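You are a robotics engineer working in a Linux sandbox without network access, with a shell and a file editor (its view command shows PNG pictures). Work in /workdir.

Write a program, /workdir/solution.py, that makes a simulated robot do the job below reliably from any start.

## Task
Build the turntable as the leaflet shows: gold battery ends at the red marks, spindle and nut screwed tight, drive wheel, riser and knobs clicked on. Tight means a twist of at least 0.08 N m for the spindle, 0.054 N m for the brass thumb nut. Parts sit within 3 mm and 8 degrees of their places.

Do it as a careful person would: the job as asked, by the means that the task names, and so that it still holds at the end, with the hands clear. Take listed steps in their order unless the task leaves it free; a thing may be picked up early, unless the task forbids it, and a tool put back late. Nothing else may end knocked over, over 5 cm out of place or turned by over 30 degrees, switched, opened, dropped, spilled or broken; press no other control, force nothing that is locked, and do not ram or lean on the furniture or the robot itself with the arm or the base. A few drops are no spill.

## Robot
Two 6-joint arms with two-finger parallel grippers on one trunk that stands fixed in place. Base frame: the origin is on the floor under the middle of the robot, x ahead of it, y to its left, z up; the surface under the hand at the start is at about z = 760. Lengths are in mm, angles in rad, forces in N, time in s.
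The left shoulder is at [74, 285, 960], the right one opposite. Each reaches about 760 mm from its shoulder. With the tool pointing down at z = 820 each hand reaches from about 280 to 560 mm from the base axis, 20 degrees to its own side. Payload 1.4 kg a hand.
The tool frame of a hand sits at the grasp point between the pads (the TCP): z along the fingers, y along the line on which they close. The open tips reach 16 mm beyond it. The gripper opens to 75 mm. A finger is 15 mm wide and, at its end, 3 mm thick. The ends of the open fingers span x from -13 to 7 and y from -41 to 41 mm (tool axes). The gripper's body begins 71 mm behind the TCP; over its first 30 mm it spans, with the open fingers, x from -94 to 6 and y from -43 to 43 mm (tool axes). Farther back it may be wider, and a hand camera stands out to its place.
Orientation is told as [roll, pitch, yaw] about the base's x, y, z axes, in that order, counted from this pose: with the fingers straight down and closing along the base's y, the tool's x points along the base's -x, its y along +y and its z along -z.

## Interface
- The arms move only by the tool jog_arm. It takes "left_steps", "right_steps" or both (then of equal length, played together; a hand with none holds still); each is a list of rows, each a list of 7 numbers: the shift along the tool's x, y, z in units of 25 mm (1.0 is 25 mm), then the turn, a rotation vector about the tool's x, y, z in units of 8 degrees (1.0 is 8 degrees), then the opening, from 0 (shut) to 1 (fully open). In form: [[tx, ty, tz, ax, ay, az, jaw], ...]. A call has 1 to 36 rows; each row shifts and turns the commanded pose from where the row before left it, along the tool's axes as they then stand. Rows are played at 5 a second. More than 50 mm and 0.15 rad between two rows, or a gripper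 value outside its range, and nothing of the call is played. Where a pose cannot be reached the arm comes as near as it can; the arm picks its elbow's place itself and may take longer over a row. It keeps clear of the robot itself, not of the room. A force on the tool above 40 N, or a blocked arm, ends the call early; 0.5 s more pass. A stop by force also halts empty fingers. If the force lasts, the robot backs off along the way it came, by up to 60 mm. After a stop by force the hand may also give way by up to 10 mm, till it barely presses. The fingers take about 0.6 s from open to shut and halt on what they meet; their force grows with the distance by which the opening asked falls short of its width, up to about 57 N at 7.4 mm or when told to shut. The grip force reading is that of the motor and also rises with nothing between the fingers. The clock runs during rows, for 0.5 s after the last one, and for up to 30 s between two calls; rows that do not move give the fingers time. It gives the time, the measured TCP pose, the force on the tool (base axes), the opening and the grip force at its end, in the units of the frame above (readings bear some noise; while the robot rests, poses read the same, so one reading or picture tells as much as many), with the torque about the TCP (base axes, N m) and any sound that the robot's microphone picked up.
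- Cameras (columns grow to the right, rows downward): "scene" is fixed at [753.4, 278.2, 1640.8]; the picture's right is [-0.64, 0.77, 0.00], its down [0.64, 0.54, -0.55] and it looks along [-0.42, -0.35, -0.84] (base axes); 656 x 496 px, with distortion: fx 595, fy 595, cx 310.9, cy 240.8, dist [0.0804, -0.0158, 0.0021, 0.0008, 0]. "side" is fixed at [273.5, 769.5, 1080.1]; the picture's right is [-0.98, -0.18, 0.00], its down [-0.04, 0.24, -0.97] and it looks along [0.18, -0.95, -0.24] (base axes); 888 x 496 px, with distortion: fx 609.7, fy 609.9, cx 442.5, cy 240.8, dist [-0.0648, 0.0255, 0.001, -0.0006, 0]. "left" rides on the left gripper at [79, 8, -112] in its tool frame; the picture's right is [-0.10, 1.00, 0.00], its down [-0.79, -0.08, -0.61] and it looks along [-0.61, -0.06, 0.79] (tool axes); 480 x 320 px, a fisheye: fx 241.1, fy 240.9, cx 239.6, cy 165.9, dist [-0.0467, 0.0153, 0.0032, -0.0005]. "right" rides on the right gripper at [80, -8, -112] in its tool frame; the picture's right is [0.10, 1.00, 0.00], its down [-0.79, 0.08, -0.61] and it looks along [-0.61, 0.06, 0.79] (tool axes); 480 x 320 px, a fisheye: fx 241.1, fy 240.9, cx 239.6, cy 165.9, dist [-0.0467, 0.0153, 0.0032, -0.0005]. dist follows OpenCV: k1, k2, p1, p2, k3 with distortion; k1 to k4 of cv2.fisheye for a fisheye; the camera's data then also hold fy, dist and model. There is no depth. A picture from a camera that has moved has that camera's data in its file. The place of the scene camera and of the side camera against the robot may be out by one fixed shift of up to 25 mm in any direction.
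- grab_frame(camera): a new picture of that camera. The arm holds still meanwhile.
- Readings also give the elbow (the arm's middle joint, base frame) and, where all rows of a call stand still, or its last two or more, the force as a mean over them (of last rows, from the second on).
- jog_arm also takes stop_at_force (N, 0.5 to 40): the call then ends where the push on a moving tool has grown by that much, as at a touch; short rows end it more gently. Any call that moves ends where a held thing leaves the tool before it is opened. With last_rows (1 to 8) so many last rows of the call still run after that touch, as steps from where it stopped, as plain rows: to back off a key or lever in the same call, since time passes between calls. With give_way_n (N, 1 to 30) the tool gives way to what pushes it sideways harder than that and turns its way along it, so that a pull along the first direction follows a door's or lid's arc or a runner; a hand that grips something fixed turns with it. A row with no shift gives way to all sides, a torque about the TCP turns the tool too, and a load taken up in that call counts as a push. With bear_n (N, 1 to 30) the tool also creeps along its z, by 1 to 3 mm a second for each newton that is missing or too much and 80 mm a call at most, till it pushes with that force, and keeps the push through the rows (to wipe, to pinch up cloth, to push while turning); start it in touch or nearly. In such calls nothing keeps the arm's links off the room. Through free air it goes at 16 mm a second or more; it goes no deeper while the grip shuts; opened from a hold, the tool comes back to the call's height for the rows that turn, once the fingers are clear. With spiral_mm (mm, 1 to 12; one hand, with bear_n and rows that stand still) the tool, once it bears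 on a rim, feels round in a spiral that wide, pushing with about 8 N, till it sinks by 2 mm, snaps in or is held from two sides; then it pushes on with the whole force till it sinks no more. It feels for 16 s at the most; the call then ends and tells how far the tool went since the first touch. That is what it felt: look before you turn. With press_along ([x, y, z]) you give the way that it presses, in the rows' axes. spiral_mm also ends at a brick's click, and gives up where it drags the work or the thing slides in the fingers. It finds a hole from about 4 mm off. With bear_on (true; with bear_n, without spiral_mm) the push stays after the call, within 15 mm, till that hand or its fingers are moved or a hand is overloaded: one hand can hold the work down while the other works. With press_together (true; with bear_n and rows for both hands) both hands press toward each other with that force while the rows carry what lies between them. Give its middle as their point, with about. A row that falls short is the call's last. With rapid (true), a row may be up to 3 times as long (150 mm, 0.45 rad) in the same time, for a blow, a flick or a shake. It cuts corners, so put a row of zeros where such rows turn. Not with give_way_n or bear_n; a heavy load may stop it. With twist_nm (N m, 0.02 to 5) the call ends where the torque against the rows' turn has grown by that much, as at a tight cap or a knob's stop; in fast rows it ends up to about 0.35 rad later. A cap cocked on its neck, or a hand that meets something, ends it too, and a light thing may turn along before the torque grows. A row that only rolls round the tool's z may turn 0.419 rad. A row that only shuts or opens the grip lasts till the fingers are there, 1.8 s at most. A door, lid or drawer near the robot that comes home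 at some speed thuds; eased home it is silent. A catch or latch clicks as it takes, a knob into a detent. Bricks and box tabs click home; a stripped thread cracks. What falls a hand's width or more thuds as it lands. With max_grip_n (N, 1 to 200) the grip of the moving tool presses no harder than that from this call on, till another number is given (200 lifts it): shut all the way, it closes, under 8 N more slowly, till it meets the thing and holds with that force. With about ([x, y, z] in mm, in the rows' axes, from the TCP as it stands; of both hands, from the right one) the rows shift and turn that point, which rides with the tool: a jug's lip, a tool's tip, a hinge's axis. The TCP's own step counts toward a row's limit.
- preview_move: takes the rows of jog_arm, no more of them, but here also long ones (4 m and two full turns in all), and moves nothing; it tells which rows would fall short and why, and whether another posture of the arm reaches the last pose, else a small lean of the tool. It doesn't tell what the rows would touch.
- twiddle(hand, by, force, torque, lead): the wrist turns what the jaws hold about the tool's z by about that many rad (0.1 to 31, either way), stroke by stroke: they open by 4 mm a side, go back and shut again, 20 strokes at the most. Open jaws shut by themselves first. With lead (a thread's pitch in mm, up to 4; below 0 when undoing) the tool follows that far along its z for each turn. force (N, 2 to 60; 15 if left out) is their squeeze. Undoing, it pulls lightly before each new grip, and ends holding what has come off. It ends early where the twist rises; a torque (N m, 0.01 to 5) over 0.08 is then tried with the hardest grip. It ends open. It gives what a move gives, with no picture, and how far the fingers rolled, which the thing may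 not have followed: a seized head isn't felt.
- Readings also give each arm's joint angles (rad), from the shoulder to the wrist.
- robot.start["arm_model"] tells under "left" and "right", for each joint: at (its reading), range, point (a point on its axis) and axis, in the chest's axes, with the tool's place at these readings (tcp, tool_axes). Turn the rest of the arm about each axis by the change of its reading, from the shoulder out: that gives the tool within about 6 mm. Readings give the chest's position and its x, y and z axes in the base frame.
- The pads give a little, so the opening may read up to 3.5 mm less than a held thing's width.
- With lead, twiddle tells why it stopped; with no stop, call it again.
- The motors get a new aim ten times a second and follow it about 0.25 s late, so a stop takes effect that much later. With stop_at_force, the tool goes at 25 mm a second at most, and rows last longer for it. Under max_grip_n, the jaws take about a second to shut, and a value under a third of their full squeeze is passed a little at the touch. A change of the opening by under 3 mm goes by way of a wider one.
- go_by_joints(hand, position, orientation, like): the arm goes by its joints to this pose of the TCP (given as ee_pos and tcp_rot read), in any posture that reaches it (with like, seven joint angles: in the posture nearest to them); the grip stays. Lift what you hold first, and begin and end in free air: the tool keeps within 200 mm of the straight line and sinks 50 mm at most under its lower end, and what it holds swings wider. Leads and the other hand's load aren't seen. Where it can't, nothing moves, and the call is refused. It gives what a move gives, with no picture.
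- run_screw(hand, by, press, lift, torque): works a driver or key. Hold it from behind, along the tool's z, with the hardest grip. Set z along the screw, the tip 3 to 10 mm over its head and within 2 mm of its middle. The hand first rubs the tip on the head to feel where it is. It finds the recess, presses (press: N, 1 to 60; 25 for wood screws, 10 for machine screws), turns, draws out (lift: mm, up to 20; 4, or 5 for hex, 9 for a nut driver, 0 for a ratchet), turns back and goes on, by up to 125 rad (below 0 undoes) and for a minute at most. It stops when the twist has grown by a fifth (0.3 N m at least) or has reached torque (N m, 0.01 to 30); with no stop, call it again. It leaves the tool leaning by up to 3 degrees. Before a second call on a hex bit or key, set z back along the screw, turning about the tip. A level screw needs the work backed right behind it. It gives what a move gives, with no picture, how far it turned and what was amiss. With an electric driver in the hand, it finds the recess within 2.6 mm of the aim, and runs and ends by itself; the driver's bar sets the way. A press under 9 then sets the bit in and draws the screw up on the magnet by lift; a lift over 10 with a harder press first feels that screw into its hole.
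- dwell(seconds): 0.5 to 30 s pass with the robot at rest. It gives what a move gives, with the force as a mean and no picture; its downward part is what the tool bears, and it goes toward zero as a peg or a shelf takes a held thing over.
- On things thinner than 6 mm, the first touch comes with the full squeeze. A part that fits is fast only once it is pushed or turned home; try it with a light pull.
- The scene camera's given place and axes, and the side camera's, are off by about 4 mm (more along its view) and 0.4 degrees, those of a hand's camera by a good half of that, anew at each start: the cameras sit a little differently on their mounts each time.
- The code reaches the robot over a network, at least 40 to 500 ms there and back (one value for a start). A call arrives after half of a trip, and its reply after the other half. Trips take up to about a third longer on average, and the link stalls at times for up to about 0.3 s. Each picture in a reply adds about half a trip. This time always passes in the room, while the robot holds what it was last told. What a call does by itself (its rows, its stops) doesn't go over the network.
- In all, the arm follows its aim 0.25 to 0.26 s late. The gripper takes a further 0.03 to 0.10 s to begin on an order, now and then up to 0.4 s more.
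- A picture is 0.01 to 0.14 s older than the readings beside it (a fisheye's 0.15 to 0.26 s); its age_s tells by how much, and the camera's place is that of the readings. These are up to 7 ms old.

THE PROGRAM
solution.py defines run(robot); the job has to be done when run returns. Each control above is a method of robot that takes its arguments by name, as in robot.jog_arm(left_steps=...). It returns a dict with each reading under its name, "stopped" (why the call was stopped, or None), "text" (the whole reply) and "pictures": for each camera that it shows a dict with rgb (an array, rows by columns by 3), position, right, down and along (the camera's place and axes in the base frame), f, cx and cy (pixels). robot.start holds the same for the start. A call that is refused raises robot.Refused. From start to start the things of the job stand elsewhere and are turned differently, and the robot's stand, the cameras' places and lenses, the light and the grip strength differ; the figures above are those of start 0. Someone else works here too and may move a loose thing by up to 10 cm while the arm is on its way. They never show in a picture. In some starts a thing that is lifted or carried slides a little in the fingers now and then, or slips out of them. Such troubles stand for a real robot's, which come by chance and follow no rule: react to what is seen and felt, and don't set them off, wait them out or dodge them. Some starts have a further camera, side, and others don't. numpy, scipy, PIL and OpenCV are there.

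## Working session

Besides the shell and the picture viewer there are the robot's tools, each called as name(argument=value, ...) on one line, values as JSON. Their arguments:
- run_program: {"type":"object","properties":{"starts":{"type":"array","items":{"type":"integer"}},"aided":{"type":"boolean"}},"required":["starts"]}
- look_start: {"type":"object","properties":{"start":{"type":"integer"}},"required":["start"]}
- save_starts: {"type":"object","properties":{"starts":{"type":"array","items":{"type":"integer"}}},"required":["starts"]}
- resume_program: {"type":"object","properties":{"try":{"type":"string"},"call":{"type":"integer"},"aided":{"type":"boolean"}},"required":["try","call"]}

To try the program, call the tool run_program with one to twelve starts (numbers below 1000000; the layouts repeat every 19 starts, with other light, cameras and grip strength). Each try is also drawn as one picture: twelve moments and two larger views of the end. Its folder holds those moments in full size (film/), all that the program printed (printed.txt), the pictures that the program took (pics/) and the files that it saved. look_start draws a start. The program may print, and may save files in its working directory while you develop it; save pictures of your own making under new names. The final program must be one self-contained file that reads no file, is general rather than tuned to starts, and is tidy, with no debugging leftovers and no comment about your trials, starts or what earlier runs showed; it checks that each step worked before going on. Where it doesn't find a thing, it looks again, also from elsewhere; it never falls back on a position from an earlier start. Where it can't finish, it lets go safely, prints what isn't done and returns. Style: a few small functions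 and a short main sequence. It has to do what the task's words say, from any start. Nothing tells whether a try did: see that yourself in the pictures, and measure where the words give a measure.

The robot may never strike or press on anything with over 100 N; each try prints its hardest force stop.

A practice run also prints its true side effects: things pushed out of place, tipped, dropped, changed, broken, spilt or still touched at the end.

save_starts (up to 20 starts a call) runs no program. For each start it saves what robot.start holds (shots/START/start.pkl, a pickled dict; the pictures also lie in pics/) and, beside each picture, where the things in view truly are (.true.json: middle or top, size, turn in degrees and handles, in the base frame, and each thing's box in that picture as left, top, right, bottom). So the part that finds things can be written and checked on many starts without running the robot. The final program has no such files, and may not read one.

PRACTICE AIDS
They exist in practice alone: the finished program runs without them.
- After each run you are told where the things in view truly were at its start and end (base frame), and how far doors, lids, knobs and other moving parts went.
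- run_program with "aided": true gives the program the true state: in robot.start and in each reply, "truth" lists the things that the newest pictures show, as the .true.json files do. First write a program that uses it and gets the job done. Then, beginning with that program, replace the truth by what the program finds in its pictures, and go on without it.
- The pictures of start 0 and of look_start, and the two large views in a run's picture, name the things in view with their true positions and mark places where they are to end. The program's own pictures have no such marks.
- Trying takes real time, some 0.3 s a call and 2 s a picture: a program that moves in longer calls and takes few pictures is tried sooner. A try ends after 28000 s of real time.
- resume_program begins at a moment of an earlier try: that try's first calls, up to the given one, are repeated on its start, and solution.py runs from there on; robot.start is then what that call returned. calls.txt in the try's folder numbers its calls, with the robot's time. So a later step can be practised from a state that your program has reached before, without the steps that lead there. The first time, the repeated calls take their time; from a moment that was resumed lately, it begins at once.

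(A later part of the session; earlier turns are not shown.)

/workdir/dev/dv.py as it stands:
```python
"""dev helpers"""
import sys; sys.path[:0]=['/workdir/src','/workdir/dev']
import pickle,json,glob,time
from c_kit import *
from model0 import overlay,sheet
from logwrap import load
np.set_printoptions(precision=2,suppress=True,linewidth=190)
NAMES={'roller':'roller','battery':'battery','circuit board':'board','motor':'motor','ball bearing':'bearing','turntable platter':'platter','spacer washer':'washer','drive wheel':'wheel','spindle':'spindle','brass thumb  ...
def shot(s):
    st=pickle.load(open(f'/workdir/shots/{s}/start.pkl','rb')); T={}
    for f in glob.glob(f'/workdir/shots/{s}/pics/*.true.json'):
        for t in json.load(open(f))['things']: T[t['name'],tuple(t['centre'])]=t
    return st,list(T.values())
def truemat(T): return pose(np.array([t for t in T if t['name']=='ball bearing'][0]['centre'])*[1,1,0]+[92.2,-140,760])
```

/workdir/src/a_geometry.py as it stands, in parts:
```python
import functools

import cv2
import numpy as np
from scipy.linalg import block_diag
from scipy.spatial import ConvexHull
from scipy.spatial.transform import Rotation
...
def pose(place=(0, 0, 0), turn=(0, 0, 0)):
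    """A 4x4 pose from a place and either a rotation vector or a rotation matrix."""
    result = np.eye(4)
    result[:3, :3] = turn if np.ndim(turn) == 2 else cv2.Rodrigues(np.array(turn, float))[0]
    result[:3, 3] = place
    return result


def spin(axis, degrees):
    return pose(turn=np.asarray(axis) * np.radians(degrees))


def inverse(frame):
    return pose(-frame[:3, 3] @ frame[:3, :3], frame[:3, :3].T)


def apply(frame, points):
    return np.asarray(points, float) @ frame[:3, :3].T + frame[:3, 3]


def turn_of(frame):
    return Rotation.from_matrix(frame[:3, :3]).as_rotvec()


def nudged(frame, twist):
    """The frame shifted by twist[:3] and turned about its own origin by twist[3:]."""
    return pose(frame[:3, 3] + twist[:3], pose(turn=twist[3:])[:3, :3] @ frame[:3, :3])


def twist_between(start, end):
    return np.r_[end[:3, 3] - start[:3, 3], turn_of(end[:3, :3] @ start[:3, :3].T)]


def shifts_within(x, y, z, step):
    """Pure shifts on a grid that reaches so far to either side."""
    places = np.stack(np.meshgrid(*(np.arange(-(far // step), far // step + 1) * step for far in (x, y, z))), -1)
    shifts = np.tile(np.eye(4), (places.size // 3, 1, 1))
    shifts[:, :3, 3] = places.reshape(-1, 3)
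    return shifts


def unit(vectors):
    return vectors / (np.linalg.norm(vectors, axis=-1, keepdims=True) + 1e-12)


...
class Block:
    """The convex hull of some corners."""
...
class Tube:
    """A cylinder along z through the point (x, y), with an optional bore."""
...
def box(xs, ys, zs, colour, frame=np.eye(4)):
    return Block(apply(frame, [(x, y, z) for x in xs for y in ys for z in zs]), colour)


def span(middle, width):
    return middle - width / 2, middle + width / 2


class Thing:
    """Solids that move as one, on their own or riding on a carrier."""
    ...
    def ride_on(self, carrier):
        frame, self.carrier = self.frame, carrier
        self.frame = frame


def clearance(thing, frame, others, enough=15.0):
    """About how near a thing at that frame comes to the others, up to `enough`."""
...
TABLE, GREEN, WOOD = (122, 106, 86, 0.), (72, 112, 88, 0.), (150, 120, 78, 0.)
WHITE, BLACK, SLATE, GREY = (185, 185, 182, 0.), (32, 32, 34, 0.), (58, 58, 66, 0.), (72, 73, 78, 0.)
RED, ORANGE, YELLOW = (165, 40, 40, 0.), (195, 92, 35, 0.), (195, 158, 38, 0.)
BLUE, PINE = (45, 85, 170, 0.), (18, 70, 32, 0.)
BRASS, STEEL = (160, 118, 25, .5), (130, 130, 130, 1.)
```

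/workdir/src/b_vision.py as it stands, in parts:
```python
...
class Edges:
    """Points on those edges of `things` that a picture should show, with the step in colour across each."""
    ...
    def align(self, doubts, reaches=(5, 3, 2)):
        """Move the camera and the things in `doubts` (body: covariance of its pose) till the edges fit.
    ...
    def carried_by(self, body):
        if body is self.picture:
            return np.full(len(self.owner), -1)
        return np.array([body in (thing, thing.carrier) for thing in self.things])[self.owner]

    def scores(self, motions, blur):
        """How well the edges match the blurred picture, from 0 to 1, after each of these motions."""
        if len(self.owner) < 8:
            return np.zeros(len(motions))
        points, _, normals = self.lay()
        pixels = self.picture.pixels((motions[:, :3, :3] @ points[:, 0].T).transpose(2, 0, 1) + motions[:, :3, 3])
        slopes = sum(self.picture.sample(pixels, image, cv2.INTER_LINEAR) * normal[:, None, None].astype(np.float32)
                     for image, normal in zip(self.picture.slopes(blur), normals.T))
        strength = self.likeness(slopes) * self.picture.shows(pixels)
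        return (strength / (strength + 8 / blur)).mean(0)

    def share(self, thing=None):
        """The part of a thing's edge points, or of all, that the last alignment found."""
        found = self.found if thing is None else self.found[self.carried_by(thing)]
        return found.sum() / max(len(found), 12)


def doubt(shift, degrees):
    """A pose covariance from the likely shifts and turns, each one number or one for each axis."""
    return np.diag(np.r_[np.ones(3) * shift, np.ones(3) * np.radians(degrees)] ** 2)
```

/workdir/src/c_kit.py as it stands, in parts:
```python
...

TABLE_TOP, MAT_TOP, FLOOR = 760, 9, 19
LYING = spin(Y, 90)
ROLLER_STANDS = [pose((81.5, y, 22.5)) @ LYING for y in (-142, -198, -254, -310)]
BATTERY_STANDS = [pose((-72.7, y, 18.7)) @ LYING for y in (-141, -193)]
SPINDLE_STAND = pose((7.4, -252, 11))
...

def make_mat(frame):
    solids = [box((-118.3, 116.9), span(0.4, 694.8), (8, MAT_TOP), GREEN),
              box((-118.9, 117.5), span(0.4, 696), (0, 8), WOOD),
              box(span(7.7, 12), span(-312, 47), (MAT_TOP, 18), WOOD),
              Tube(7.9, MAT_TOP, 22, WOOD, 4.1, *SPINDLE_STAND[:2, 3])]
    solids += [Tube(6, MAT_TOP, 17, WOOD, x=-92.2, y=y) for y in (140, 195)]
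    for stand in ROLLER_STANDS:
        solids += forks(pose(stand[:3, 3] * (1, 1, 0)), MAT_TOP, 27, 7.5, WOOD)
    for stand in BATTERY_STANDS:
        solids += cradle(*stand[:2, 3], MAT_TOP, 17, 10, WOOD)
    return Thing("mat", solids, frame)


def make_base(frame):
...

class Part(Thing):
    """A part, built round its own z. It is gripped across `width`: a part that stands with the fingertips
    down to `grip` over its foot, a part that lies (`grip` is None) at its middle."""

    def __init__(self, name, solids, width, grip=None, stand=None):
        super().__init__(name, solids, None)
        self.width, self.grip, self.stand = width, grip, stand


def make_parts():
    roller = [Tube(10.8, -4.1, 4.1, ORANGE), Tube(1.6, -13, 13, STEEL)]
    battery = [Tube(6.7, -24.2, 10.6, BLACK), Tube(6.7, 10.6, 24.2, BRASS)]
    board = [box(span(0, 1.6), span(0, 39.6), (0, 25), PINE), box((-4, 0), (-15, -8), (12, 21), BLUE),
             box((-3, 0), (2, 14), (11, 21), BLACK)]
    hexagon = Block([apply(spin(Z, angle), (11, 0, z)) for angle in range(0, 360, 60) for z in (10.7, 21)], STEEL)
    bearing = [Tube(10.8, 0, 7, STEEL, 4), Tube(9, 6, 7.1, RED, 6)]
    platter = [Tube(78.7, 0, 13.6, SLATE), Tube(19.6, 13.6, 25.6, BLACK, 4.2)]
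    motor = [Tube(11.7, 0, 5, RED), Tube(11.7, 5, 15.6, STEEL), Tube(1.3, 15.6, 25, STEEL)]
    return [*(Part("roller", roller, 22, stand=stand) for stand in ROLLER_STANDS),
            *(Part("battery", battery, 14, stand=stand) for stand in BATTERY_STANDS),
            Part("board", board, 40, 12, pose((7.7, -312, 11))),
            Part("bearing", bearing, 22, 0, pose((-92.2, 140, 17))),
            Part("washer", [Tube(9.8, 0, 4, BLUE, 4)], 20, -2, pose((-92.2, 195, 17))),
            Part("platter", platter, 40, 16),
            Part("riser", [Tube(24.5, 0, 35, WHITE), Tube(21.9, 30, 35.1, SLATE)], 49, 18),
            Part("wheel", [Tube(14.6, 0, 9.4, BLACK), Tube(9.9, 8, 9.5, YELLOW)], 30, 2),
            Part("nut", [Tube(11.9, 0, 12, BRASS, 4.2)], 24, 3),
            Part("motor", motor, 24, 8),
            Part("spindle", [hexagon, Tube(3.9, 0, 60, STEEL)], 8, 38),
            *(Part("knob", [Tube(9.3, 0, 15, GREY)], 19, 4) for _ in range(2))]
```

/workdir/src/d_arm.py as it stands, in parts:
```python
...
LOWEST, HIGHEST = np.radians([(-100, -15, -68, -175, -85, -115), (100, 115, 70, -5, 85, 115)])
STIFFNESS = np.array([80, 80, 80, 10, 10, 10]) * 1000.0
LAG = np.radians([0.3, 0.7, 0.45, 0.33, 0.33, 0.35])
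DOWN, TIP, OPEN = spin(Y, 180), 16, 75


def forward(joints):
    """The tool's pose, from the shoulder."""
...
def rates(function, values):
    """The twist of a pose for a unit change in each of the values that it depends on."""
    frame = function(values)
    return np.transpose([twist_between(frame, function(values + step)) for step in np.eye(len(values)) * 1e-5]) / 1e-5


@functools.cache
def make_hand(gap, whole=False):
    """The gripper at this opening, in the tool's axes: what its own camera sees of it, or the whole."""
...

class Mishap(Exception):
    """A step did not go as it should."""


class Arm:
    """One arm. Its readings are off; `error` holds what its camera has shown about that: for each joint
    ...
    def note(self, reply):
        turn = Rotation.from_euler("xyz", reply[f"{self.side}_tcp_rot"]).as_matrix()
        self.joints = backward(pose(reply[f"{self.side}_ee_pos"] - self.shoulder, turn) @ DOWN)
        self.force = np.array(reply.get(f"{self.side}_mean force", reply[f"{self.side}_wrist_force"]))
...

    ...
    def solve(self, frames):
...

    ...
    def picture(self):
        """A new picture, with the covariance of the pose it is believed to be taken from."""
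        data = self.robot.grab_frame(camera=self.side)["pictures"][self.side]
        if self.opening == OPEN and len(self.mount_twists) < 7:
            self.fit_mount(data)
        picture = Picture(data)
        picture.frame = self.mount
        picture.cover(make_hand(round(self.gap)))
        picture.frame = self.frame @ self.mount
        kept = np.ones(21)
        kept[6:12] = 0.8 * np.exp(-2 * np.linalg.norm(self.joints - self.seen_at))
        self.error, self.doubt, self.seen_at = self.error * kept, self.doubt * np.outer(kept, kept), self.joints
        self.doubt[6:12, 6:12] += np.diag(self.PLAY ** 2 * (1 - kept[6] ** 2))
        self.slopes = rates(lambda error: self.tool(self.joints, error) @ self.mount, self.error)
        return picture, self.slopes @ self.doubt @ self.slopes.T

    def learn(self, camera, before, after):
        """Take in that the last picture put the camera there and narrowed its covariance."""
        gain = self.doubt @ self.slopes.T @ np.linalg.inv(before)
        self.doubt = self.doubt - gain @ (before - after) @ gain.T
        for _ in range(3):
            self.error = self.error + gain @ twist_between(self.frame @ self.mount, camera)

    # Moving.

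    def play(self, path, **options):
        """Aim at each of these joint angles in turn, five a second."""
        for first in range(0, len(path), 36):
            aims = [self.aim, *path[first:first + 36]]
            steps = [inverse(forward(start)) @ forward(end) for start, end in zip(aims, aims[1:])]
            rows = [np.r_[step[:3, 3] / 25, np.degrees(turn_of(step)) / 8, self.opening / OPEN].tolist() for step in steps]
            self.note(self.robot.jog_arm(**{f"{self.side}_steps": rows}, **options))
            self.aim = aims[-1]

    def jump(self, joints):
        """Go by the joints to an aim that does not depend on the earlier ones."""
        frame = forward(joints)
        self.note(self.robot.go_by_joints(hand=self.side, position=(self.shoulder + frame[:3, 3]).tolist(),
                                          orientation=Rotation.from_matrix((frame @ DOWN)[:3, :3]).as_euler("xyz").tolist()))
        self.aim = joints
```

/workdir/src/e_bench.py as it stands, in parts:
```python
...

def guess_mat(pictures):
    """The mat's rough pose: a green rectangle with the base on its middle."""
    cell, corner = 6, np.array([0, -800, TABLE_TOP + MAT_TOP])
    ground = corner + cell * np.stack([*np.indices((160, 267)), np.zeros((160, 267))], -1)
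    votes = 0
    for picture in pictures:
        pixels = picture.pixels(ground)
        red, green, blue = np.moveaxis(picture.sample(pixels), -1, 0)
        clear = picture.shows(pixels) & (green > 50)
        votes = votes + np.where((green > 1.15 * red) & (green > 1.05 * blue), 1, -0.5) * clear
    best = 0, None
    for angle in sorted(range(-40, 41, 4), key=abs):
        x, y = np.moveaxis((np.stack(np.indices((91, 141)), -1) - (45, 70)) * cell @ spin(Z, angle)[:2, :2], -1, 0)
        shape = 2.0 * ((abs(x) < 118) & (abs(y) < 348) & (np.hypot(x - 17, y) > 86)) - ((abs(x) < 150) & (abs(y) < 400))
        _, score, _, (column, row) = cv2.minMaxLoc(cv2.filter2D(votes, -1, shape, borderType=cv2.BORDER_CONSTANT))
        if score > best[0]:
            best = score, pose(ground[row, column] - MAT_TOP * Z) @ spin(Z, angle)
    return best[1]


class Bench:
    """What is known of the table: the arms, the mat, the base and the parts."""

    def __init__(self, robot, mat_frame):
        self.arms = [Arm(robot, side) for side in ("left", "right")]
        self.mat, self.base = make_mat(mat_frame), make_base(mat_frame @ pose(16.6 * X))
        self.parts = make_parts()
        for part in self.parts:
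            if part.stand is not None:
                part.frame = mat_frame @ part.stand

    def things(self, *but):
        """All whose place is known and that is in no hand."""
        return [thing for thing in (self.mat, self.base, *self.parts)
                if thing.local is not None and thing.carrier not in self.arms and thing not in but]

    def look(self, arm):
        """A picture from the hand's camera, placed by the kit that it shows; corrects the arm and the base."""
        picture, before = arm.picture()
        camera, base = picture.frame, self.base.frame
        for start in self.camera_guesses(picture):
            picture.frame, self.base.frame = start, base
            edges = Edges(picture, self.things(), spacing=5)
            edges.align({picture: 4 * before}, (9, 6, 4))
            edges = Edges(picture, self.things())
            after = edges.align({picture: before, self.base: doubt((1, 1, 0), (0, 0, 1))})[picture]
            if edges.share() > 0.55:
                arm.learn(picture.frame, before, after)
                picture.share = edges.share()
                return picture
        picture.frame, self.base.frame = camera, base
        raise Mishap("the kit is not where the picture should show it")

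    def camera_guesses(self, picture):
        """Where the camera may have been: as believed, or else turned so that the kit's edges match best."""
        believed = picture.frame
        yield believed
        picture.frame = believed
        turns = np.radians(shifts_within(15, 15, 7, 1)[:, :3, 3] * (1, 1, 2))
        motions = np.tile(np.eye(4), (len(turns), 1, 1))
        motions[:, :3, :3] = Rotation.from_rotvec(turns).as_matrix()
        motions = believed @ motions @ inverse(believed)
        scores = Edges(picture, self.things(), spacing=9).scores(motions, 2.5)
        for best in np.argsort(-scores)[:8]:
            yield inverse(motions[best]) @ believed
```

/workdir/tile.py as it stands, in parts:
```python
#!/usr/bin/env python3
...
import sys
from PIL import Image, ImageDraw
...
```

```bash
cd /workdir && python3 - <<'E'
import re
s=open('src/c_kit.py').read()
s=s[:s.index('class Part(Thing):')]+'''class Part(Thing):
    """A part, built round its own z, with its `site` on the base and the `depth` by which it goes in there.

    It is gripped across `width`: a part that stands with the fingertips down to `grip` over its foot,
    a part that lies (`grip` is None) at its middle. It is pushed home with `push` N or screwed to `twist` N m."""

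    def __init__(self, name, solids, site, depth, width, grip=None, stand=None, push=4, twist=None):
        super().__init__(name, solids, None)
        self.site, self.depth, self.width, self.stand, self.push, self.twist = site, depth, width, stand, push, twist
        self.points = np.vstack([solid.points for solid in solids])
        turns = [spin(Z, angle) for angle in range(0, 360, 10)]
        grips = [self.grip_at(grip, angle) for angle in range(-180, 180, 5)]
        if name == "roller":
            turns += [turn @ DOWN for turn in turns]
        if name == "board":
            turns, grips = turns[:1], grips + [spin(Z, 180) @ each for each in grips]
        self.holds = np.array(turns) @ np.array(grips)[:, None]

    def grip_at(self, grip, angle):
        """The tool's pose on the part when it is tilted by this angle about the line between its pads."""
        aside = np.clip((45 - (45 - angle) % 90) / 11, -2.3, 2.3)
        tool = spin(Y, 180 - angle) @ pose(-PAD - aside * X)
        if grip is None:
            return tool
        corners = apply(tool, [(-6, 0, TIP), (6.5, 0, TIP)])[:, 2]
        return raised(tool, grip - corners.min() if abs(angle) <= 90 else self.points[:, 2].max() - grip - corners.max())


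def make_parts():
    """The parts in the leaflet's order."""
    roller = [Tube(10.8, -4.1, 4.1, ORANGE), Tube(1.6, -13, 13, STEEL)]
    battery = [Tube(6.7, -24.2, 10.6, BLACK), Tube(6.7, 10.6, 24.2, BRASS)]
    board = [box(span(0, 1.6), span(0, 39.6), (0, 25), PINE), box((-4, 0), (-15, -8), (12, 21), BLUE),
             box((-3, 0), (2, 14), (11, 21), BLACK)]
    motor = [Tube(11.7, 0, 5, RED), Tube(11.7, 5, 15.6, STEEL), Tube(1.3, 15.6, 25, STEEL)]
    wheel = [Tube(14.6, 0, 9.4, BLACK), Tube(9.9, 8, 9.5, YELLOW)]
    hexagon = Block([apply(spin(Z, angle), (11, 0, z)) for angle in range(0, 360, 60) for z in (10.7, 21)], STEEL)
    bearing = [Tube(10.8, 0, 7, STEEL, 4), Tube(9, 6, 7.1, RED, 6)]
    platter = [Tube(78.7, 0, 13.6, SLATE), Tube(19.6, 13.6, 25.6, BLACK, 4.2)]
    riser = [Tube(24.5, 0, 35, WHITE), Tube(21.9, 30, 35.1, SLATE)]
    return [*(Part("roller", roller, spin(Z, angle) @ pose((58, 0, 35.5)) @ LYING, 6, 22, stand=stand)
              for angle, stand in zip((45, 135, 315, 225), ROLLER_STANDS)),
            *(Part("battery", battery, spin(Z, angle) @ pose((0, -36, 27)) @ LYING, 13, 14, stand=stand, push=8)
              for angle, stand in zip((180, 0), BATTERY_STANDS)),
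            Part("board", board, pose((-50, 0, FLOOR)), 7, 40, 12, pose((7.7, -312, 11)), push=8),
            Part("motor", motor, pose((60, 0, FLOOR)), 6, 24, 8, push=8),
            Part("wheel", wheel, pose((60, 0, 35.5)), 8.5, 30, 2, push=15),
            Part("spindle", [hexagon, Tube(3.9, 0, 60, STEEL)], pose(19.8 * Z), 10.7, 8, 38, twist=0.08),
            Part("bearing", bearing, pose(41 * Z), 39, 22, 0.5, pose((-92.2, 140, 17))),
            Part("platter", platter, pose(38.4 * Z), 33, 40, 16),
            Part("washer", [Tube(9.8, 0, 4, BLUE, 4)], pose(64 * Z), 16, 20, -1, pose((-92.2, 195, 17))),
            Part("nut", [Tube(11.9, 0, 12, BRASS, 4.2)], pose(68 * Z), 12, 24, 3, twist=0.054),
            *(Part("knob", [Tube(9.3, 0, 15, GREY)], pose((-101, y, 28)), 10, 19, 4, push=15) for y in (24, -24)),
            Part("riser", riser, pose(52 * Z), 12, 49, 18, push=15)]
'''
s=s.replace('''LYING = spin(Y, 90)
''','''LYING, DOWN = spin(Y, 90), spin(Y, 180)
TIP, PAD, OPEN = 16, 12 * Z, 75
''')
open('src/c_kit.py','w').write(s)
s=open('src/a_geometry.py').read()
s=s.replace('''def inverse(frame):''','''def raised(frame, height):
    return pose(height * Z) @ frame


def inverse(frame):''')
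s=s.replace('from scipy.spatial import ConvexHull','from scipy.sparse.csgraph import dijkstra\nfrom scipy.spatial import ConvexHull')
open('src/a_geometry.py','w').write(s)
s=open('src/d_arm.py').read()
s=s.replace('DOWN, TIP, OPEN = spin(Y, 180), 16, 75\n','TRIMMERS = [1, 3, 4]\n')
s=s[:s.index('    # Moving.')]+'''    # Moving.

    def jump(self, joints):
        """Go by the joints to an aim that does not depend on the earlier ones."""
        frame = forward(joints)
        self.note(self.robot.go_by_joints(hand=self.side, position=(self.shoulder + frame[:3, 3]).tolist(),
                                          orientation=Rotation.from_matrix((frame @ DOWN)[:3, :3]).as_euler("xyz").tolist()))
        self.aim = joints

    def play(self, path, **options):
        """Aim at each of these joint angles in turn, five a second, with more in between where they are far apart."""
        aims = [self.aim]
        for aim in np.clip(path, LOWEST - 0.05, HIGHEST + 0.05):
            aims += list(np.linspace(aims[-1], aim, 1 + strides(forward(aims[-1]), forward(aim), 40))[1:])
        steps = [inverse(forward(start)) @ forward(end) for start, end in zip(aims, aims[1:])]
        rows = [np.r_[step[:3, 3] / 25, np.degrees(turn_of(step)) / 8, self.opening / OPEN].tolist() for step in steps]
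        for first in range(0, len(rows), 36):
            self.note(self.robot.jog_arm(**{f"{self.side}_steps": rows[first:first + 36]}, **options))
            trouble = self.reply["stopped"] or next((key for key in self.reply if "out of reach" in key), None)
            if trouble:
                self.jump(self.joints)
                raise Mishap(trouble)
        self.aim = aims[-1]

    def follow(self, path):
        """Take the joints along a path, each aimed ahead by the lag that its friction causes."""
        self.play(path + LAG * np.clip(np.diff([self.joints, *path], axis=0) / np.radians(0.1), -1, 1))

    def line(self, start, end, stride=8):
        """Joint angles along the straight line between two tool poses."""
        parts = np.linspace(0, 1, 1 + strides(start, end, stride))[1:]
        return self.solve(np.array([nudged(start, part * twist_between(start, end)) for part in parts]))

    def glide(self, frame, stride=8):
        self.follow(self.line(self.frame, frame, stride))

    def levers(self, point):
        """How far a point of the tool moves for a unit turn of each joint."""
        return rates(lambda joints: self.tool(joints) @ pose(point), self.joints)[:3]

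    def settle(self, frame, point, upright, level):
        """Trim the shoulder and the wrist till a point of the tool is within so many mm of where `frame` has it."""
        stuck = np.zeros(6)
        for _ in range(14):
            levers, step, before = self.levers(point)[:, TRIMMERS], np.zeros(6), self.joints
            turns = np.linalg.solve(levers, apply(frame, point) - apply(self.frame, point))
            step[TRIMMERS] = turns * (abs(turns) * np.linalg.norm(levers, axis=0) > (upright, level, level))
            if not step.any():
                return
            stuck *= np.sign(step) == np.sign(self.aim - before)
            self.play([np.where(step, before + step + np.sign(step) * LAG * (1 + 0.4 * stuck), self.aim)])
            stuck += (self.joints - before) * np.sign(step) < abs(step) / 2

    def press(self, force):
        """Push straight down with this force from where the tool rests, and let up again."""
        rest, bend = self.joints, -force * self.levers(PAD)[2] / STIFFNESS
        self.play(rest + np.outer([0.25, 0.5, 0.75, 1, 1, 1], bend))
        self.play(self.joints + np.outer([0.5, 0], bend))

    def open(self, gap):
        self.opening = min(gap, OPEN)
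        self.play([self.aim], max_grip_n=200)

    def shut(self, force):
        self.opening = 0
        self.play([self.aim], max_grip_n=force)
'''
s=s.replace('''@functools.cache
def make_hand''','''def strides(start, end, stride):
    """Into how many rows a move between two poses is to be cut."""
    twist = twist_between(start, end)
    return int(max(np.linalg.norm(twist[:3]) / stride, np.linalg.norm(twist[3:]) / 0.135)) + 1


@functools.cache
def make_hand''')
open('src/d_arm.py','w').write(s)
E
P=runs/005_start12/pics; ./tile.py v/a.png 2 1.2 shots/12/pics/000_side.png:0,100,700,496 shots/5/pics/000_side.png:0,100,700,496 shots/12/pics/000_scene.png shots/5/pics/000_scene.png
```

```text
(no output)
```

View /workdir/v/a.png

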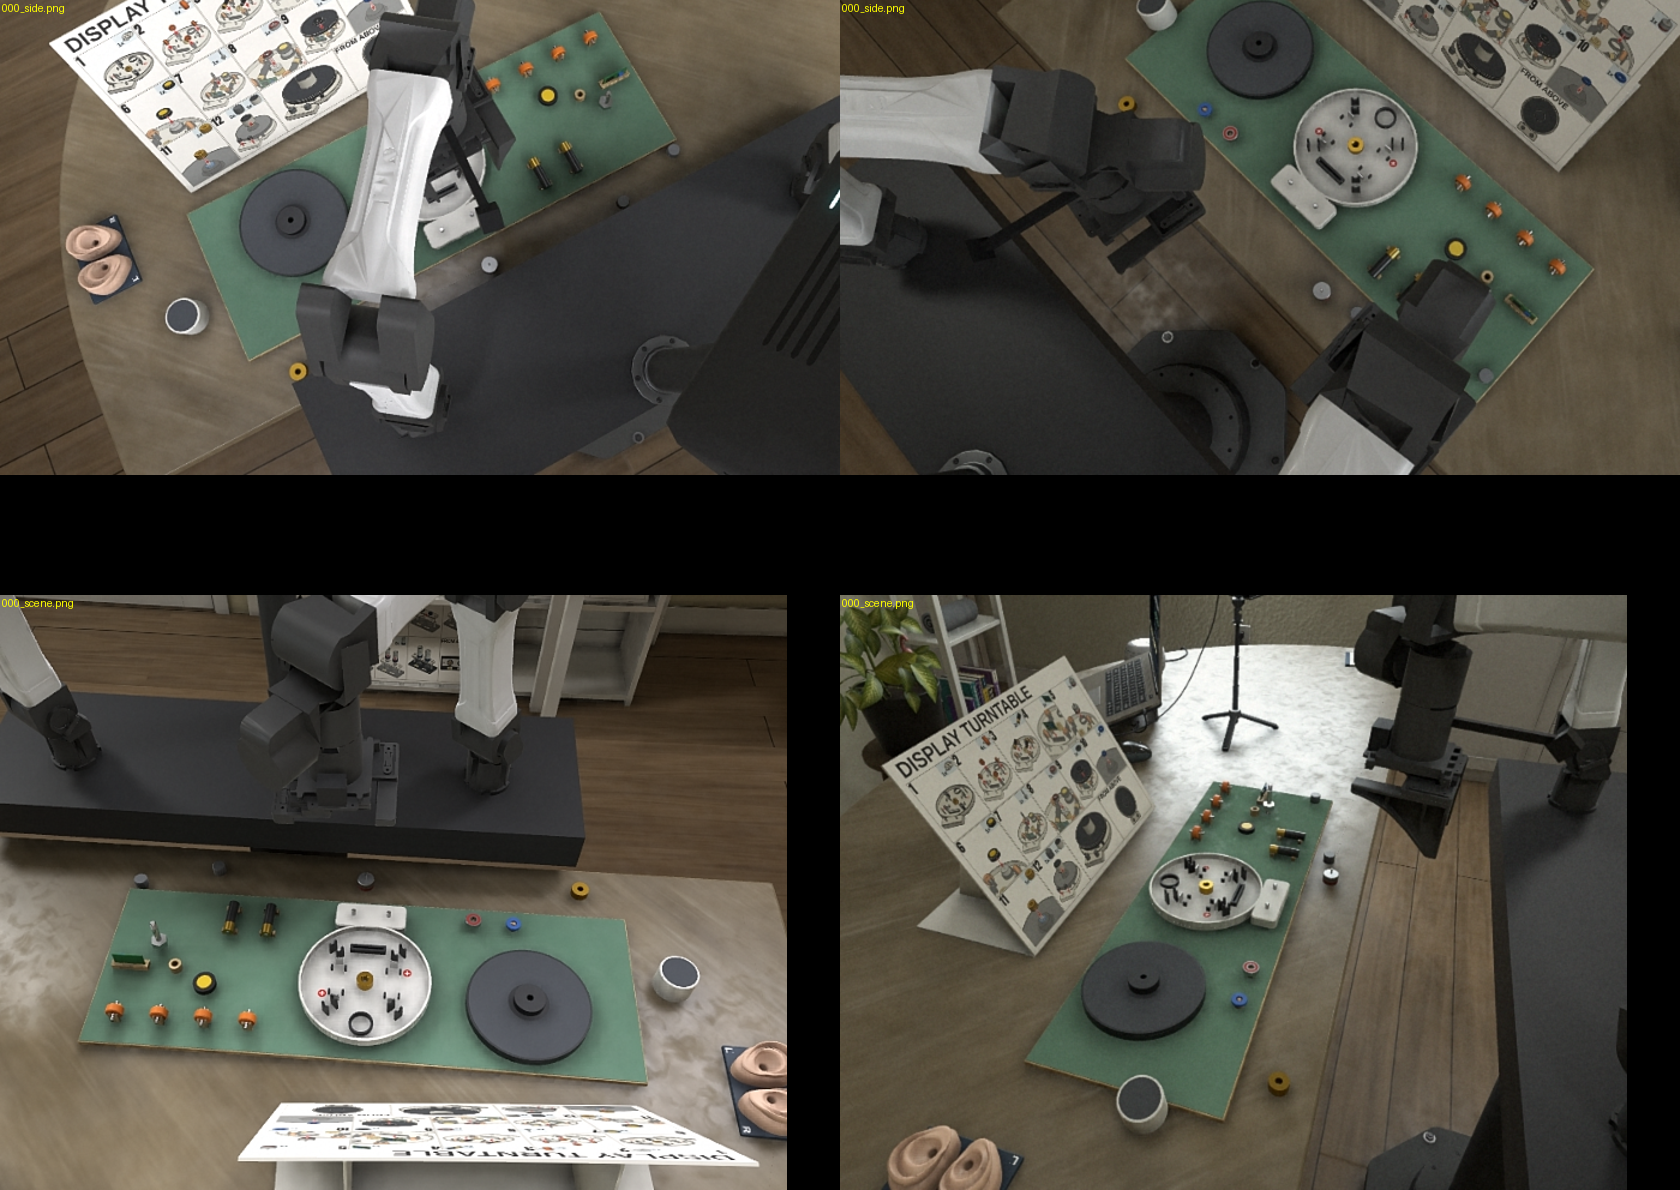

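```bash
cd /workdir && python3 - <<'E'
s=open('src/e_bench.py').read()
s=s[:s.index('class Bench:')]+'''class Bench:
    """What is known of the table: the arms, the mat, the base and the parts."""

    def __init__(self, robot, mat_frame):
        self.arms = [Arm(robot, side) for side in ("left", "right")]
        self.mat, self.base = make_mat(mat_frame), make_base(mat_frame @ pose(16.6 * X))
        self.room, self.stand = make_room(mat_frame), make_stand()
        self.parts = make_parts()
        for part in self.parts:
            if part.stand is not None:
                part.carrier, part.local = self.mat, part.stand

    def things(self, *but):
        """All whose place is known and that is in no hand."""
        return [thing for thing in (self.mat, self.base, *self.parts)
                if thing.local is not None and thing.carrier not in self.arms and thing not in but]

    def obstacles(self, *but):
        left, right = (arm.shoulder + arm.error[18:] for arm in self.arms)
        self.stand.frame = pose((left + right) / 2, Z * np.arctan2(right[0] - left[0], left[1] - right[1]))
        return [self.room, self.stand, *self.things(*but)]

    def loads(self, arm):
        return [part for part in self.parts if part.carrier is arm]

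    def look(self, arm):
        """A picture from the hand's camera, placed by the kit that it shows; corrects the arm and the base."""
        picture, before = arm.picture()
        camera, base = picture.frame, self.base.frame
        for picture.frame, self.base.frame in self.guesses(picture):
            Edges(picture, self.things(), self.loads(arm), 5).align({picture: 4 * before, self.base: 9 * SLIDING}, (9, 6, 4))
            edges = Edges(picture, self.things(), self.loads(arm))
            after = edges.align({picture: before, self.base: SLIDING})[picture]
            if edges.share() > 0.55 and (edges.share(self.base) > 0.55 or edges.carried_by(self.base).sum() < 150):
                arm.learn(picture.frame, before, after)
                if edges.carried_by(self.base).sum() < 150:
                    self.base.frame = base
                return picture
        picture.frame, self.base.frame = camera, base
        raise Mishap("the kit is not where the picture should show it")

    def guesses(self, picture):
        """Where the camera and the base may be: as believed, or else with one moved so that the edges match best."""
        camera, base = picture.frame, self.base.frame
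        yield camera, base
        picture.frame, self.base.frame = camera, base
        slides = base @ np.vstack([shifts_within(30, 30, 0, 3) @ spin(Z, angle) for angle in range(-30, 31, 3)]) @ inverse(base)
        slides = slides[np.argsort(-Edges(picture, [self.base], self.things(), 9).scores(slides, 2.5))]
        turns = camera @ poses(0, np.radians(shifts_within(15, 15, 7, 1)[:, :3, 3] * (1, 1, 2))) @ inverse(camera)
        turns = turns[np.argsort(-Edges(picture, self.things(), spacing=9).scores(turns, 2.5))]
        for turn, slide in zip(turns[:6], slides):
            yield inverse(turn) @ camera, base
            yield camera, slide @ base

    def resting(self, part, attitude, places):
        """The part's poses at these places in the mat's axes: on the mat, beside it or leaning on its edge."""
        outward = (places - np.clip(places, -MAT_HALF, MAT_HALF)) * (1, 1, 0)
        beyond, radius = np.linalg.norm(outward, axis=1, keepdims=True), part.width / 2
        lean = MAT_TOP / (beyond + radius) * (beyond < radius - 1)
        return self.mat.frame @ poses(places * (1, 1, 0) + Z * lean * radius, np.cross(Z, unit(outward)) * lean) @ attitude

    def spot(self, picture, part):
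        """Find just where a part rests that should be in the picture."""
        if part.carrier is None:
            place = apply(inverse(self.mat.frame), part.frame[:3, 3]) - part.attitude[:3, 3]
            round_part = part.attitude[2, 2] ** 2 > 0.99 and part.name != "spindle"
            attitudes = [spin(Z, angle) @ part.attitude for angle in ([0] if round_part else range(-30, 31, 10))]
            _, part.frame, part.attitude = max((self.match(picture, part, attitude, place, 12, 1.2, 1.2)
                                                for attitude in attitudes), key=lambda match: match[0])
        edges = Edges(picture, [part], self.things(part), 1)
        edges.align({part: SLIDING}, (3, 2))
        return edges.share()

    def match(self, picture, part, attitude, place, reach, step, blur):
        """The best score and pose of a part that rests in this attitude near a place."""
        frames = self.resting(part, attitude, place + shifts_within(reach, reach, 0, step)[:, :3, 3])
        ghost = Thing(part.name, part.solids, frames[len(frames) // 2])
        scores = Edges(picture, [ghost], self.things(part)).scores(frames @ inverse(ghost.frame), blur)
        return scores.max(), frames[scores.argmax()], attitude

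    def spot_in_hand(self, picture, part):
        """Find how a held part has slid down between the pads and turned about them."""
        tool = part.carrier.frame
        lever = part.frame[:3, 3] - apply(tool, PAD)
        turns = tool[:3, :3].T * np.radians([[1], [5], [1]])
        ways = np.block([[np.cross(turns, lever), turns], [np.array([2 * Z, tool[:3, 1]]), np.zeros((2, 3))]])
        for reaches in ((7, 4), (3, 2)):
            edges = Edges(picture, [part], self.things(), 1)
            edges.align({part: ways.T @ ways}, reaches)
        return edges.share()
'''
s=s.replace('''def guess_mat''','''SLIDING = doubt((1, 1, 0), (0, 0, 1))


def guess_mat''')
open('src/e_bench.py','w').write(s)

s=open('src/a_geometry.py').read()
s=s.replace('''def spin(axis''','''def poses(places, turns):
    """Many poses from places and rotation vectors."""
    result = np.tile(np.eye(4), (len(turns), 1, 1))
    result[:, :3, :3], result[:, :3, 3] = Rotation.from_rotvec(turns).as_matrix(), places
    return result


def spin(axis''')
s=s.replace('''    places = np.stack(np.meshgrid(*(np.arange(-(far // step), far // step + 1) * step for far in (x, y, z))), -1)
    shifts = np.tile(np.eye(4), (places.size // 3, 1, 1))
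    shifts[:, :3, 3] = places.reshape(-1, 3)
    return shifts
''','''    places = np.stack(np.meshgrid(*(np.arange(-(far // step), far // step + 1) * step for far in (x, y, z))), -1)
    return poses(places.reshape(-1, 3), np.zeros((places.size // 3, 3)))
''')
open('src/a_geometry.py','w').write(s)

s=open('src/b_vision.py').read()
s=s.replace('''            return np.zeros(len(motions))
''','''            return np.zeros(len(motions))
        if len(motions) > 1500:
            return np.concatenate([self.scores(half, blur) for half in np.array_split(motions, 2)])
''')
open('src/b_vision.py','w').write(s)

s=open('src/c_kit.py').read()
s=s.replace('''TABLE_TOP, MAT_TOP, FLOOR = 760, 9, 19
''','''TABLE_TOP, MAT_TOP, FLOOR = 760, 9, 19
MAT_HALF = np.array([118.5, 348, 0])
''')
s=s.replace('''def make_mat(''','''def make_room(frame):
    """The table and the leaflet's easel behind the mat."""
    easel = [(x + 0.55 * z, y, z) for x in (150, 300) for y in (-340, 340) for z in (0, 330)]
    return Thing("room", [box((-300, 300), (-600, 600), (-30, 0), TABLE), Block(easel, WHITE)], frame)


def make_stand():
    """The beam that carries the arms and their feet, from the point between the shoulders."""
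    feet = [Tube(50, -98, 50, BLACK, y=y) for y in (300, -300)]
    return Thing("stand", [box((-100, 100), (-440, 440), (-180, -98), BLACK), *feet])


def make_mat(''')
s=s.replace('''        self.points = np.vstack([solid.points for solid in solids])
''','''        self.points, self.attitude = np.vstack([solid.points for solid in solids]), np.eye(4)
''')
s=s.replace('''

def make_parts():''','''
    def attitudes(self):
        """The poses in which the part can rest on a flat ground, with its middle over the origin."""
        middle = (self.points[:, 2].min() + self.points[:, 2].max()) / 2 * Z
        tilts = [spin(Y, angle) @ pose(-middle) for angle in range(-1, 182)]
        heights = [-apply(tilt, self.points)[:, 2].min() for tilt in tilts]
        return [raised(tilts[i], heights[i]) for i in range(1, 182) if heights[i] < min(heights[i - 1], heights[i + 1])]


def make_parts():''')
open('src/c_kit.py','w').write(s)
E
cat > src/f_plan.py <<'E'
from e_bench import *


# ---------------------------------------------------------------- planning

HOVER, MARGIN = 28, 12


def effort(arm, tools, lift):
    """How awkward the arm finds these tool poses and the same ones lifted; infinite where it cannot take them."""
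    tilt = np.degrees(np.arccos(-tools[..., 2, 2].clip(-1, 1)))
    cost, down = np.full(tilt.shape, np.inf, np.float32), tilt < 62
    slack = np.minimum(arm.slack(tools[down]), arm.slack(raised(tools[down], lift)) + 4)
    cost[down] = np.where(slack > 3, 1 + (tilt[down] / 25) ** 2 + (15 / slack.clip(1)) ** 2, np.inf)
    return cost


def crowding(tool, gap, obstacles):
    """The cost of the hand's nearness to other things; infinite where it would meet them."""
    fingers = clearance(make_hand(gap), tool, obstacles, 5)
    body = clearance(make_hand(gap, True), tool, obstacles, 18) - 5
    return 2 / (fingers + 0.2) + 8 / body - 1 if min(fingers, body) > 0 else np.inf


def cheapest_route(bench, part, stops):
    """The cheapest way to take a part from the first stop to the second, set down at others between where that helps.

    Gives the cost, and for the first leg the arm, the stop where it ends and the holds at both of its ends."""
    lifts = [HOVER, HOVER + part.depth] + [HOVER] * len(stops)
    costs = np.array([np.vstack([effort(arm, stop @ part.holds, lift) for arm in bench.arms]) for stop, lift in zip(stops, lifts)])
    if part.twist:
        costs[1] += 40 / np.isfinite(costs[1]).sum(1, keepdims=True).clip(1)
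    checked, obstacles, grips = set(), bench.obstacles(part), len(part.holds)
    graph = np.zeros((len(stops) + 2 * grips,) * 2)
    while True:
        graph[:len(stops), len(stops):] = costs.min(2)
        total, after = dijkstra(graph, False, 1, True)
        if np.isinf(total[0]):
            return np.inf, None, None, None, None
        stop, visits = 0, []
        while stop != 1:
            grip, ends = after[stop] - len(stops), (stop, after[after[stop]])
            visits += [(end, grip, costs[end, grip].argmin()) for end in ends]
            stop = ends[1]
        holds = [part.holds[grip % grips, turn] for _, grip, turn in visits]
        if checked.issuperset(visits):
            return total[0], bench.arms[visits[0][1] // grips], visits[1][0], *holds[:2]
        for visit, hold in zip(visits, holds):
            if visit not in checked:
                gap = part.width + (MARGIN // 2 if visit[0] == 1 else MARGIN)
                costs[visit] += crowding(stops[visit[0]] @ hold, gap, obstacles)
        checked.update(visits)


def free_places(bench, part):
    """Places on the mat near the base where there is room to set the part down."""
    places = sorted(shifts_within(90, 300, 0, 30)[:, :3, 3], key=np.linalg.norm)
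    room = Thing("room", [Tube(max(part.radii) + 12, MAT_TOP + 2, 60, GREY)])
    free = (place for place in places if clearance(room, bench.mat.frame @ pose(place), bench.things(part), 1) > 0)
    return np.array(list(itertools.islice(free, 24)))


def plan_leg(bench, part):
    """The arm that takes the part next, its hold on it, the thing that the part goes to and its pose on that."""
    stops = [part.frame, bench.base.frame @ part.site]
    cost, arm, end, hold, last_hold = cheapest_route(bench, part, stops)
    if cost > 14:
        places = free_places(bench, part)
        for attitude in part.attitudes():
            if abs(attitude[2, 2] - part.site[2, 2]) < 0.1 or (abs(attitude[2, 2]) < 0.2 and part.frame[2, 2] < 0.5):
                for angle in range(0, 360, 360 if attitude[2, 2] > 0.9 else 45):
                    stops += list(bench.resting(part, spin(Z, angle) @ attitude, places))
        cost, arm, end, hold, last_hold = cheapest_route(bench, part, stops[:2 if part.name == "board" else None])
    if np.isinf(cost):
        raise Mishap("no hand can take it to its place")
    target = bench.base if end == 1 else bench.mat
    return arm, hold, target, inverse(target.frame) @ stops[end] @ last_hold @ inverse(hold)


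def room_at(bench, arm, tool, obstacles, enough):
    """How near the hand and its load come to anything with the tool at this pose."""
    gap = round(max(arm.gap, arm.opening))
    for thing in (make_hand(gap), make_hand(gap, True), *bench.loads(arm)):
        enough = clearance(thing, tool @ thing.local, obstacles, enough)
    return enough


def travel(bench, arm, frame):
    """Take the tool to a pose on the flattest arch that keeps the hand and its load clear."""
    obstacles, joints, ways = bench.obstacles(), arm.solve(frame), []
    count = max(strides(arm.frame, frame, 22), int(abs(joints - arm.joints).max() / 0.12) + 1)
    direct = np.array([arm.tool(each) for each in np.linspace(arm.joints, joints, count + 1)])
    arch = np.minimum(1, 0.4 + np.minimum(np.arange(count + 1), np.arange(count, -1, -1)) / 5)
    for up, ahead in ((0, 0), (20, 0), (45, 0), (45, -50), (45, 50), (90, 0), (90, 80), (150, 0)):
        path = np.clip(arm.solve(poses(np.outer(arch, (ahead, 0, up)), 0 * direct[:, 0, :3]) @ direct), LOWEST, HIGHEST)
        room = 12
        for each in path[1:-1]:
            room = room_at(bench, arm, arm.tool(each), obstacles, room)
        ways.append((room, [*path, joints] if up else path[1:]))
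        if room == 12:
            break
    arm.follow(np.array(max(ways, key=lambda way: way[0])[1]))
E
cat > src/g_work.py <<'E'
from f_plan import *


# ---------------------------------------------------------------- handling

def pick(bench, arm, part, hold):
    arm.opening = part.width + MARGIN
    travel(bench, arm, raised(part.frame @ hold, HOVER))
    before = part.frame
    if bench.spot(bench.look(arm), part) < 0.4:
        raise Mishap("it is not where it was seen")
    if part.name == "spindle":
        hold = pose(turn=Z * turn_of(inverse(part.frame) @ before)) @ hold
    arm.glide(raised(part.frame @ hold, 1))
    arm.settle(part.frame @ hold, PAD, 1.0, 0.9)
    arm.shut(25)
    if abs(arm.gap - part.width + 1.5) > 4:
        raise Mishap("the fingers missed it")
    bench.spot(bench.look(arm), part)
    part.ride_on(arm)
    arm.glide(raised(arm.frame, HOVER))


def approach(arm, part, frame):
    """Bring the held part to 3 mm over a pose, from where the shoulder alone lowers it onto that."""
    tool, foot = frame @ inverse(part.local), part.local[:3, 3]
    joints = arm.solve(tool)
    joints[1] += 4 / arm.levers(foot)[2, 1]
    arm.glide(arm.tool(joints))
    arm.settle(arm.tool(joints), foot, 1.5, 2)


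def insert(bench, arm, part, target, seat):
    depth = part.depth if target is bench.base else 0
    stop = depth if part.twist else 0
    travel(bench, arm, raised(target.frame @ seat @ inverse(part.local), depth + 20))
    bench.spot_in_hand(bench.look(arm), part)
    for attempt in range(5):
        approach(arm, part, raised(target.frame @ seat, depth))
        bench.spot_in_hand(bench.look(arm), part)
        home, foot = target.frame @ seat @ inverse(part.local), part.local[:3, 3]
        arm.settle(raised(home, depth), foot, np.inf, 0.45)
        height = (part.frame - raised(target.frame @ seat, depth))[2, 3]
        entered = arm.joints - np.eye(6)[1] * (height + 2) / arm.levers(foot)[2, 1]
        start = raised(home, depth - 2)
        arm.follow(np.vstack([np.linspace(arm.joints, entered, 4)[1:],
                              entered + arm.line(start, raised(home, stop - 3), 4) - arm.solve(start)]))
        left = (part.frame - target.frame @ seat)[2, 3] - stop
        note("entered", part, attempt, left)
        if left < 3:
            return
        arm.glide(raised(arm.frame, depth - stop - left + 5))
    raise Mishap("it does not go in")


def release(bench, arm, part, target, seat):
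    arm.open(part.width + MARGIN / 2)
    if target is bench.base:
        part.carrier, part.local = target, seat
    else:
        part.carrier, part.local = None, target.frame @ seat
        part.attitude = pose((seat[2, 3] - MAT_TOP) * Z, seat[:3, :3])
    arm.glide(raised(arm.frame, HOVER))
    return bench.spot(bench.look(arm), part)


def fit(bench, part):
    while part.carrier is not bench.base:
        arm, hold, target, seat = plan_leg(bench, part)
        for other in bench.arms:
            if other is not arm and abs(other.joints - other.home).max() > 0.1:
                travel(bench, other, other.tool(other.home))
        pick(bench, arm, part, hold)
        insert(bench, arm, part, target, seat)
        arm.press(part.push if target is bench.base else 1)
        if part.twist and target is bench.base:
            screw(bench, arm, part)
        release(bench, arm, part, target, seat)


def note(*what):
    pass
E
python3 - <<'E'
s=open('/workdir/src/d_arm.py').read()
a=s.index('@functools.cache'); b=s.index('class Mishap')
s=s[:a]+'''@functools.cache
def make_hand(gap, body=False):
    """The gripper at this opening, in the tool's axes: what its own camera sees of it, or its body with the camera."""
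    cuts = [(TIP, 5.7, -6, 0, 2.7), (-8, 6.8, -25, 0.7, 6.5), (-18, 6.9, -33.5, 1.2, 9.5),
            (-45, 7.1, -58.5, 2.6, 20.7), (-62, 7.3, -78, 3.5, 26.5)]
    solids = [box((-100, 10), span(0, max(gap + 54, 84)), (-72, -62), BLACK), box((-94, 10), (-43, 43), (-100, -72), BLACK)]
    if body:
        solids += [Tube(32, -200, -100, BLACK, x=-44), box((-14, 70), (-12, 12), (-128, -116), BLACK),
                   Block([(x, y, z) for x, z in ((70, -122), (88, -104), (106, -122), (88, -140)) for y in (-21, 21)], BLACK)]
    else:
        solids += [Block([(x, side * (gap / 2 + y), z) for z, front, back, inner, outer in pair
                          for x in (front, back) for y in (inner, outer)], BLACK)
                   for side in (1, -1) for pair in zip(cuts, cuts[1:])]
    return Thing("hand", solids)


'''+s[b:]
s=s.replace('''        picture.frame = self.frame @ self.mount
        kept''','''        kept''').replace('''        self.slopes = rates(''','''        picture.frame = self.frame @ self.mount
        self.slopes = rates(''')
open('/workdir/src/d_arm.py','w').write(s)
s=open('/workdir/src/a_geometry.py').read()
open('/workdir/src/a_geometry.py','w').write(s.replace('import functools\n','import functools\nimport itertools\n'))
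E
cat >> dev/dv.py <<'E'
def from_truth(B,T):
    """place loose parts from truth (dev)"""
    M=truemat(T); knobs=[p for p in B.parts if p.name=='knob']
    for t in T:
        n=NAMES[t['name']]; p=[p for p in B.parts if p.name==n][0]
        if p.stand is not None: continue
        c=np.array(t['centre'])-M[:3,3]
        if n=='spindle' and t['foot_top_z'][0]==771: p.carrier,p.local=B.mat,SPINDLE_STAND; continue
        p.attitude=np.eye(4) if t['tilt']<30 else spin(Z,t['yaw'])@p.attitudes()[1]
        p.frame=B.resting(p,p.attitude,c[None])[0]
def ang(F):
    """tilt from down, yaw of -x axis"""
    return round(np.degrees(np.arccos(-F[2,2].clip(-1,1)))*(1 if F[2,0]<=0 else -1)), round(np.degrees(np.arctan2(-F[0,1],F[1,1])))
E
cat > dev/t21.py <<'E'
from dv import *
from g_work import *
import f_plan
class R: pass
oc=f_plan.cheapest_route; C=[]
def cr(*a):
    r=oc(*a); C.append(r[0]); return r
f_plan.cheapest_route=cr
for s in map(int,sys.argv[1:]):
    st,T=shot(s); r=R(); r.start=st; B=Bench(r,truemat(T)); from_truth(B,T); out=[]; t0=time.time()
    for p in B.parts:
        if p.local is None: continue
        o=p.name[:4]
        for leg in range(3):
            try: arm,hold,tg,seat=plan_leg(B,p)
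            except Mishap: o+=' FAIL'; break
            o+=' %s%.0f(%d/%d>%d/%d)'%(arm.side[0].upper(),C[-1],*ang(p.frame@hold),*ang(tg.frame@seat@hold))
            if tg is B.base: break
            p.carrier,p.local=None,tg.frame@seat
        p.carrier,p.local=B.base,p.site; out.append(o)
    print(s,'%.1fs'%(time.time()-t0),'; '.join(out))
E
cd dev && python3 t21.py 0 5 7 12 14 17
```

```text
0 21.0s roll R4(25/0>25/45); roll R3(10/0>14/-45); roll R3(5/0>11/-45); roll R3(10/0>10/45); batt R6(0/0>0/90) L4(10/-90>10/0); batt R3(10/0>10/0); boar R3(5/0>5/0); moto R4(20/-40>20/40); whee R5(25/70>25/30); spin R5(15/80>15/40); bear L3(15/-100>15/-60); plat L3(15/-10>15/-40); wash FAIL; nut L6(15/0>15/-40); knob R3(0/-40>0/140); rise L3(15/80>15/-40)
5 8.9s roll R8(40/0>41/45); roll R6(27/0>32/-45); roll R5(25/0>32/-45); roll R5(25/0>25/45); batt R9(5/0>5/90) L6(25/-90>25/0); batt R5(25/0>25/0); boar R5(20/0>20/0); moto L8(40/-90>40/-30); whee R8(40/-20>40/30); spin R11(35/50>35/30); bear L6(30/-80>30/-30); plat L6(30/-10>30/-30); wash FAIL; nut L11(35/70>35/-30); knob R3(15/-40>15/60); rise L5(19/80>30/-30)
7 26.7s roll L3(11/0>5/45); roll L4(18/0>15/-45); roll R3(5/0>21/-45); roll R3(15/0>15/45); batt R5(0/0>0/135) L3(0/-45>0/0); batt L3(5/0>5/0); boar R5(25/0>25/0); moto L3(15/-60>15/0); whee L3(10/-40>10/-20); spin L16(45/-38>-55/130) L4(0/-30>0/-110); bear L3(0/0>0/60); plat L2(0/90>0/70); wash FAIL; nut L5(-5/-20>-5/70); knob L3(10/-50>10/-20); rise L3(-5/30>-5/70)
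12 34.8s roll L3(11/0>5/45); roll L3(11/0>5/-45); roll R3(5/0>11/-45); roll R3(10/0>10/45); batt R5(0/0>0/135) L3(0/-45>0/0); batt L2(0/0>0/0); boar R4(15/0>15/0); moto L3(-5/-10>-5/60); whee L3(0/-140>0/-110); spin L5(-5/-160>-5/60); bear L3(-5/0>-5/60); plat L2(0/-50>0/60); wash FAIL; nut L5(-10/30>-10/-120); knob L3(-5/0>-5/-90); rise L2(0/120>0/60)
14 16.8s roll L5(31/0>30/45); roll L7(36/0>30/-45); roll R6(22/0>36/-45); roll R5(30/0>30/45); batt L7(5/0>5/90) L3(5/-90>5/0); batt L3(10/0>10/0); boar R9(45/0>45/0); moto L6(30/-60>30/-30); whee L4(20/-40>20/-20); spin L7(30/-40>30/-50); bear L3(10/0>10/0); plat L3(15/10>15/-20); wash FAIL; nut L5(10/-10>10/-20); knob L3(10/-50>10/-20); rise L3(10/30>10/-20)
17 26.8s roll L3(11/0>5/45); roll L3(11/0>5/-45); roll L3(18/0>15/-45); roll R4(20/0>22/45); batt L5(0/0>0/135) L3(0/-45>0/0); batt L2(0/0>0/0); boar L4(20/0>20/0); moto L4(20/-80>20/-50); whee L3(0/50>0/-100); spin L5(-5/50>-5/70); bear L3(0/10>0/60); plat L2(0/-60>0/70); wash FAIL; nut L5(-5/10>-5/-110); knob L3(5/-60>5/-20); rise L2(-3/100>10/-20)
```

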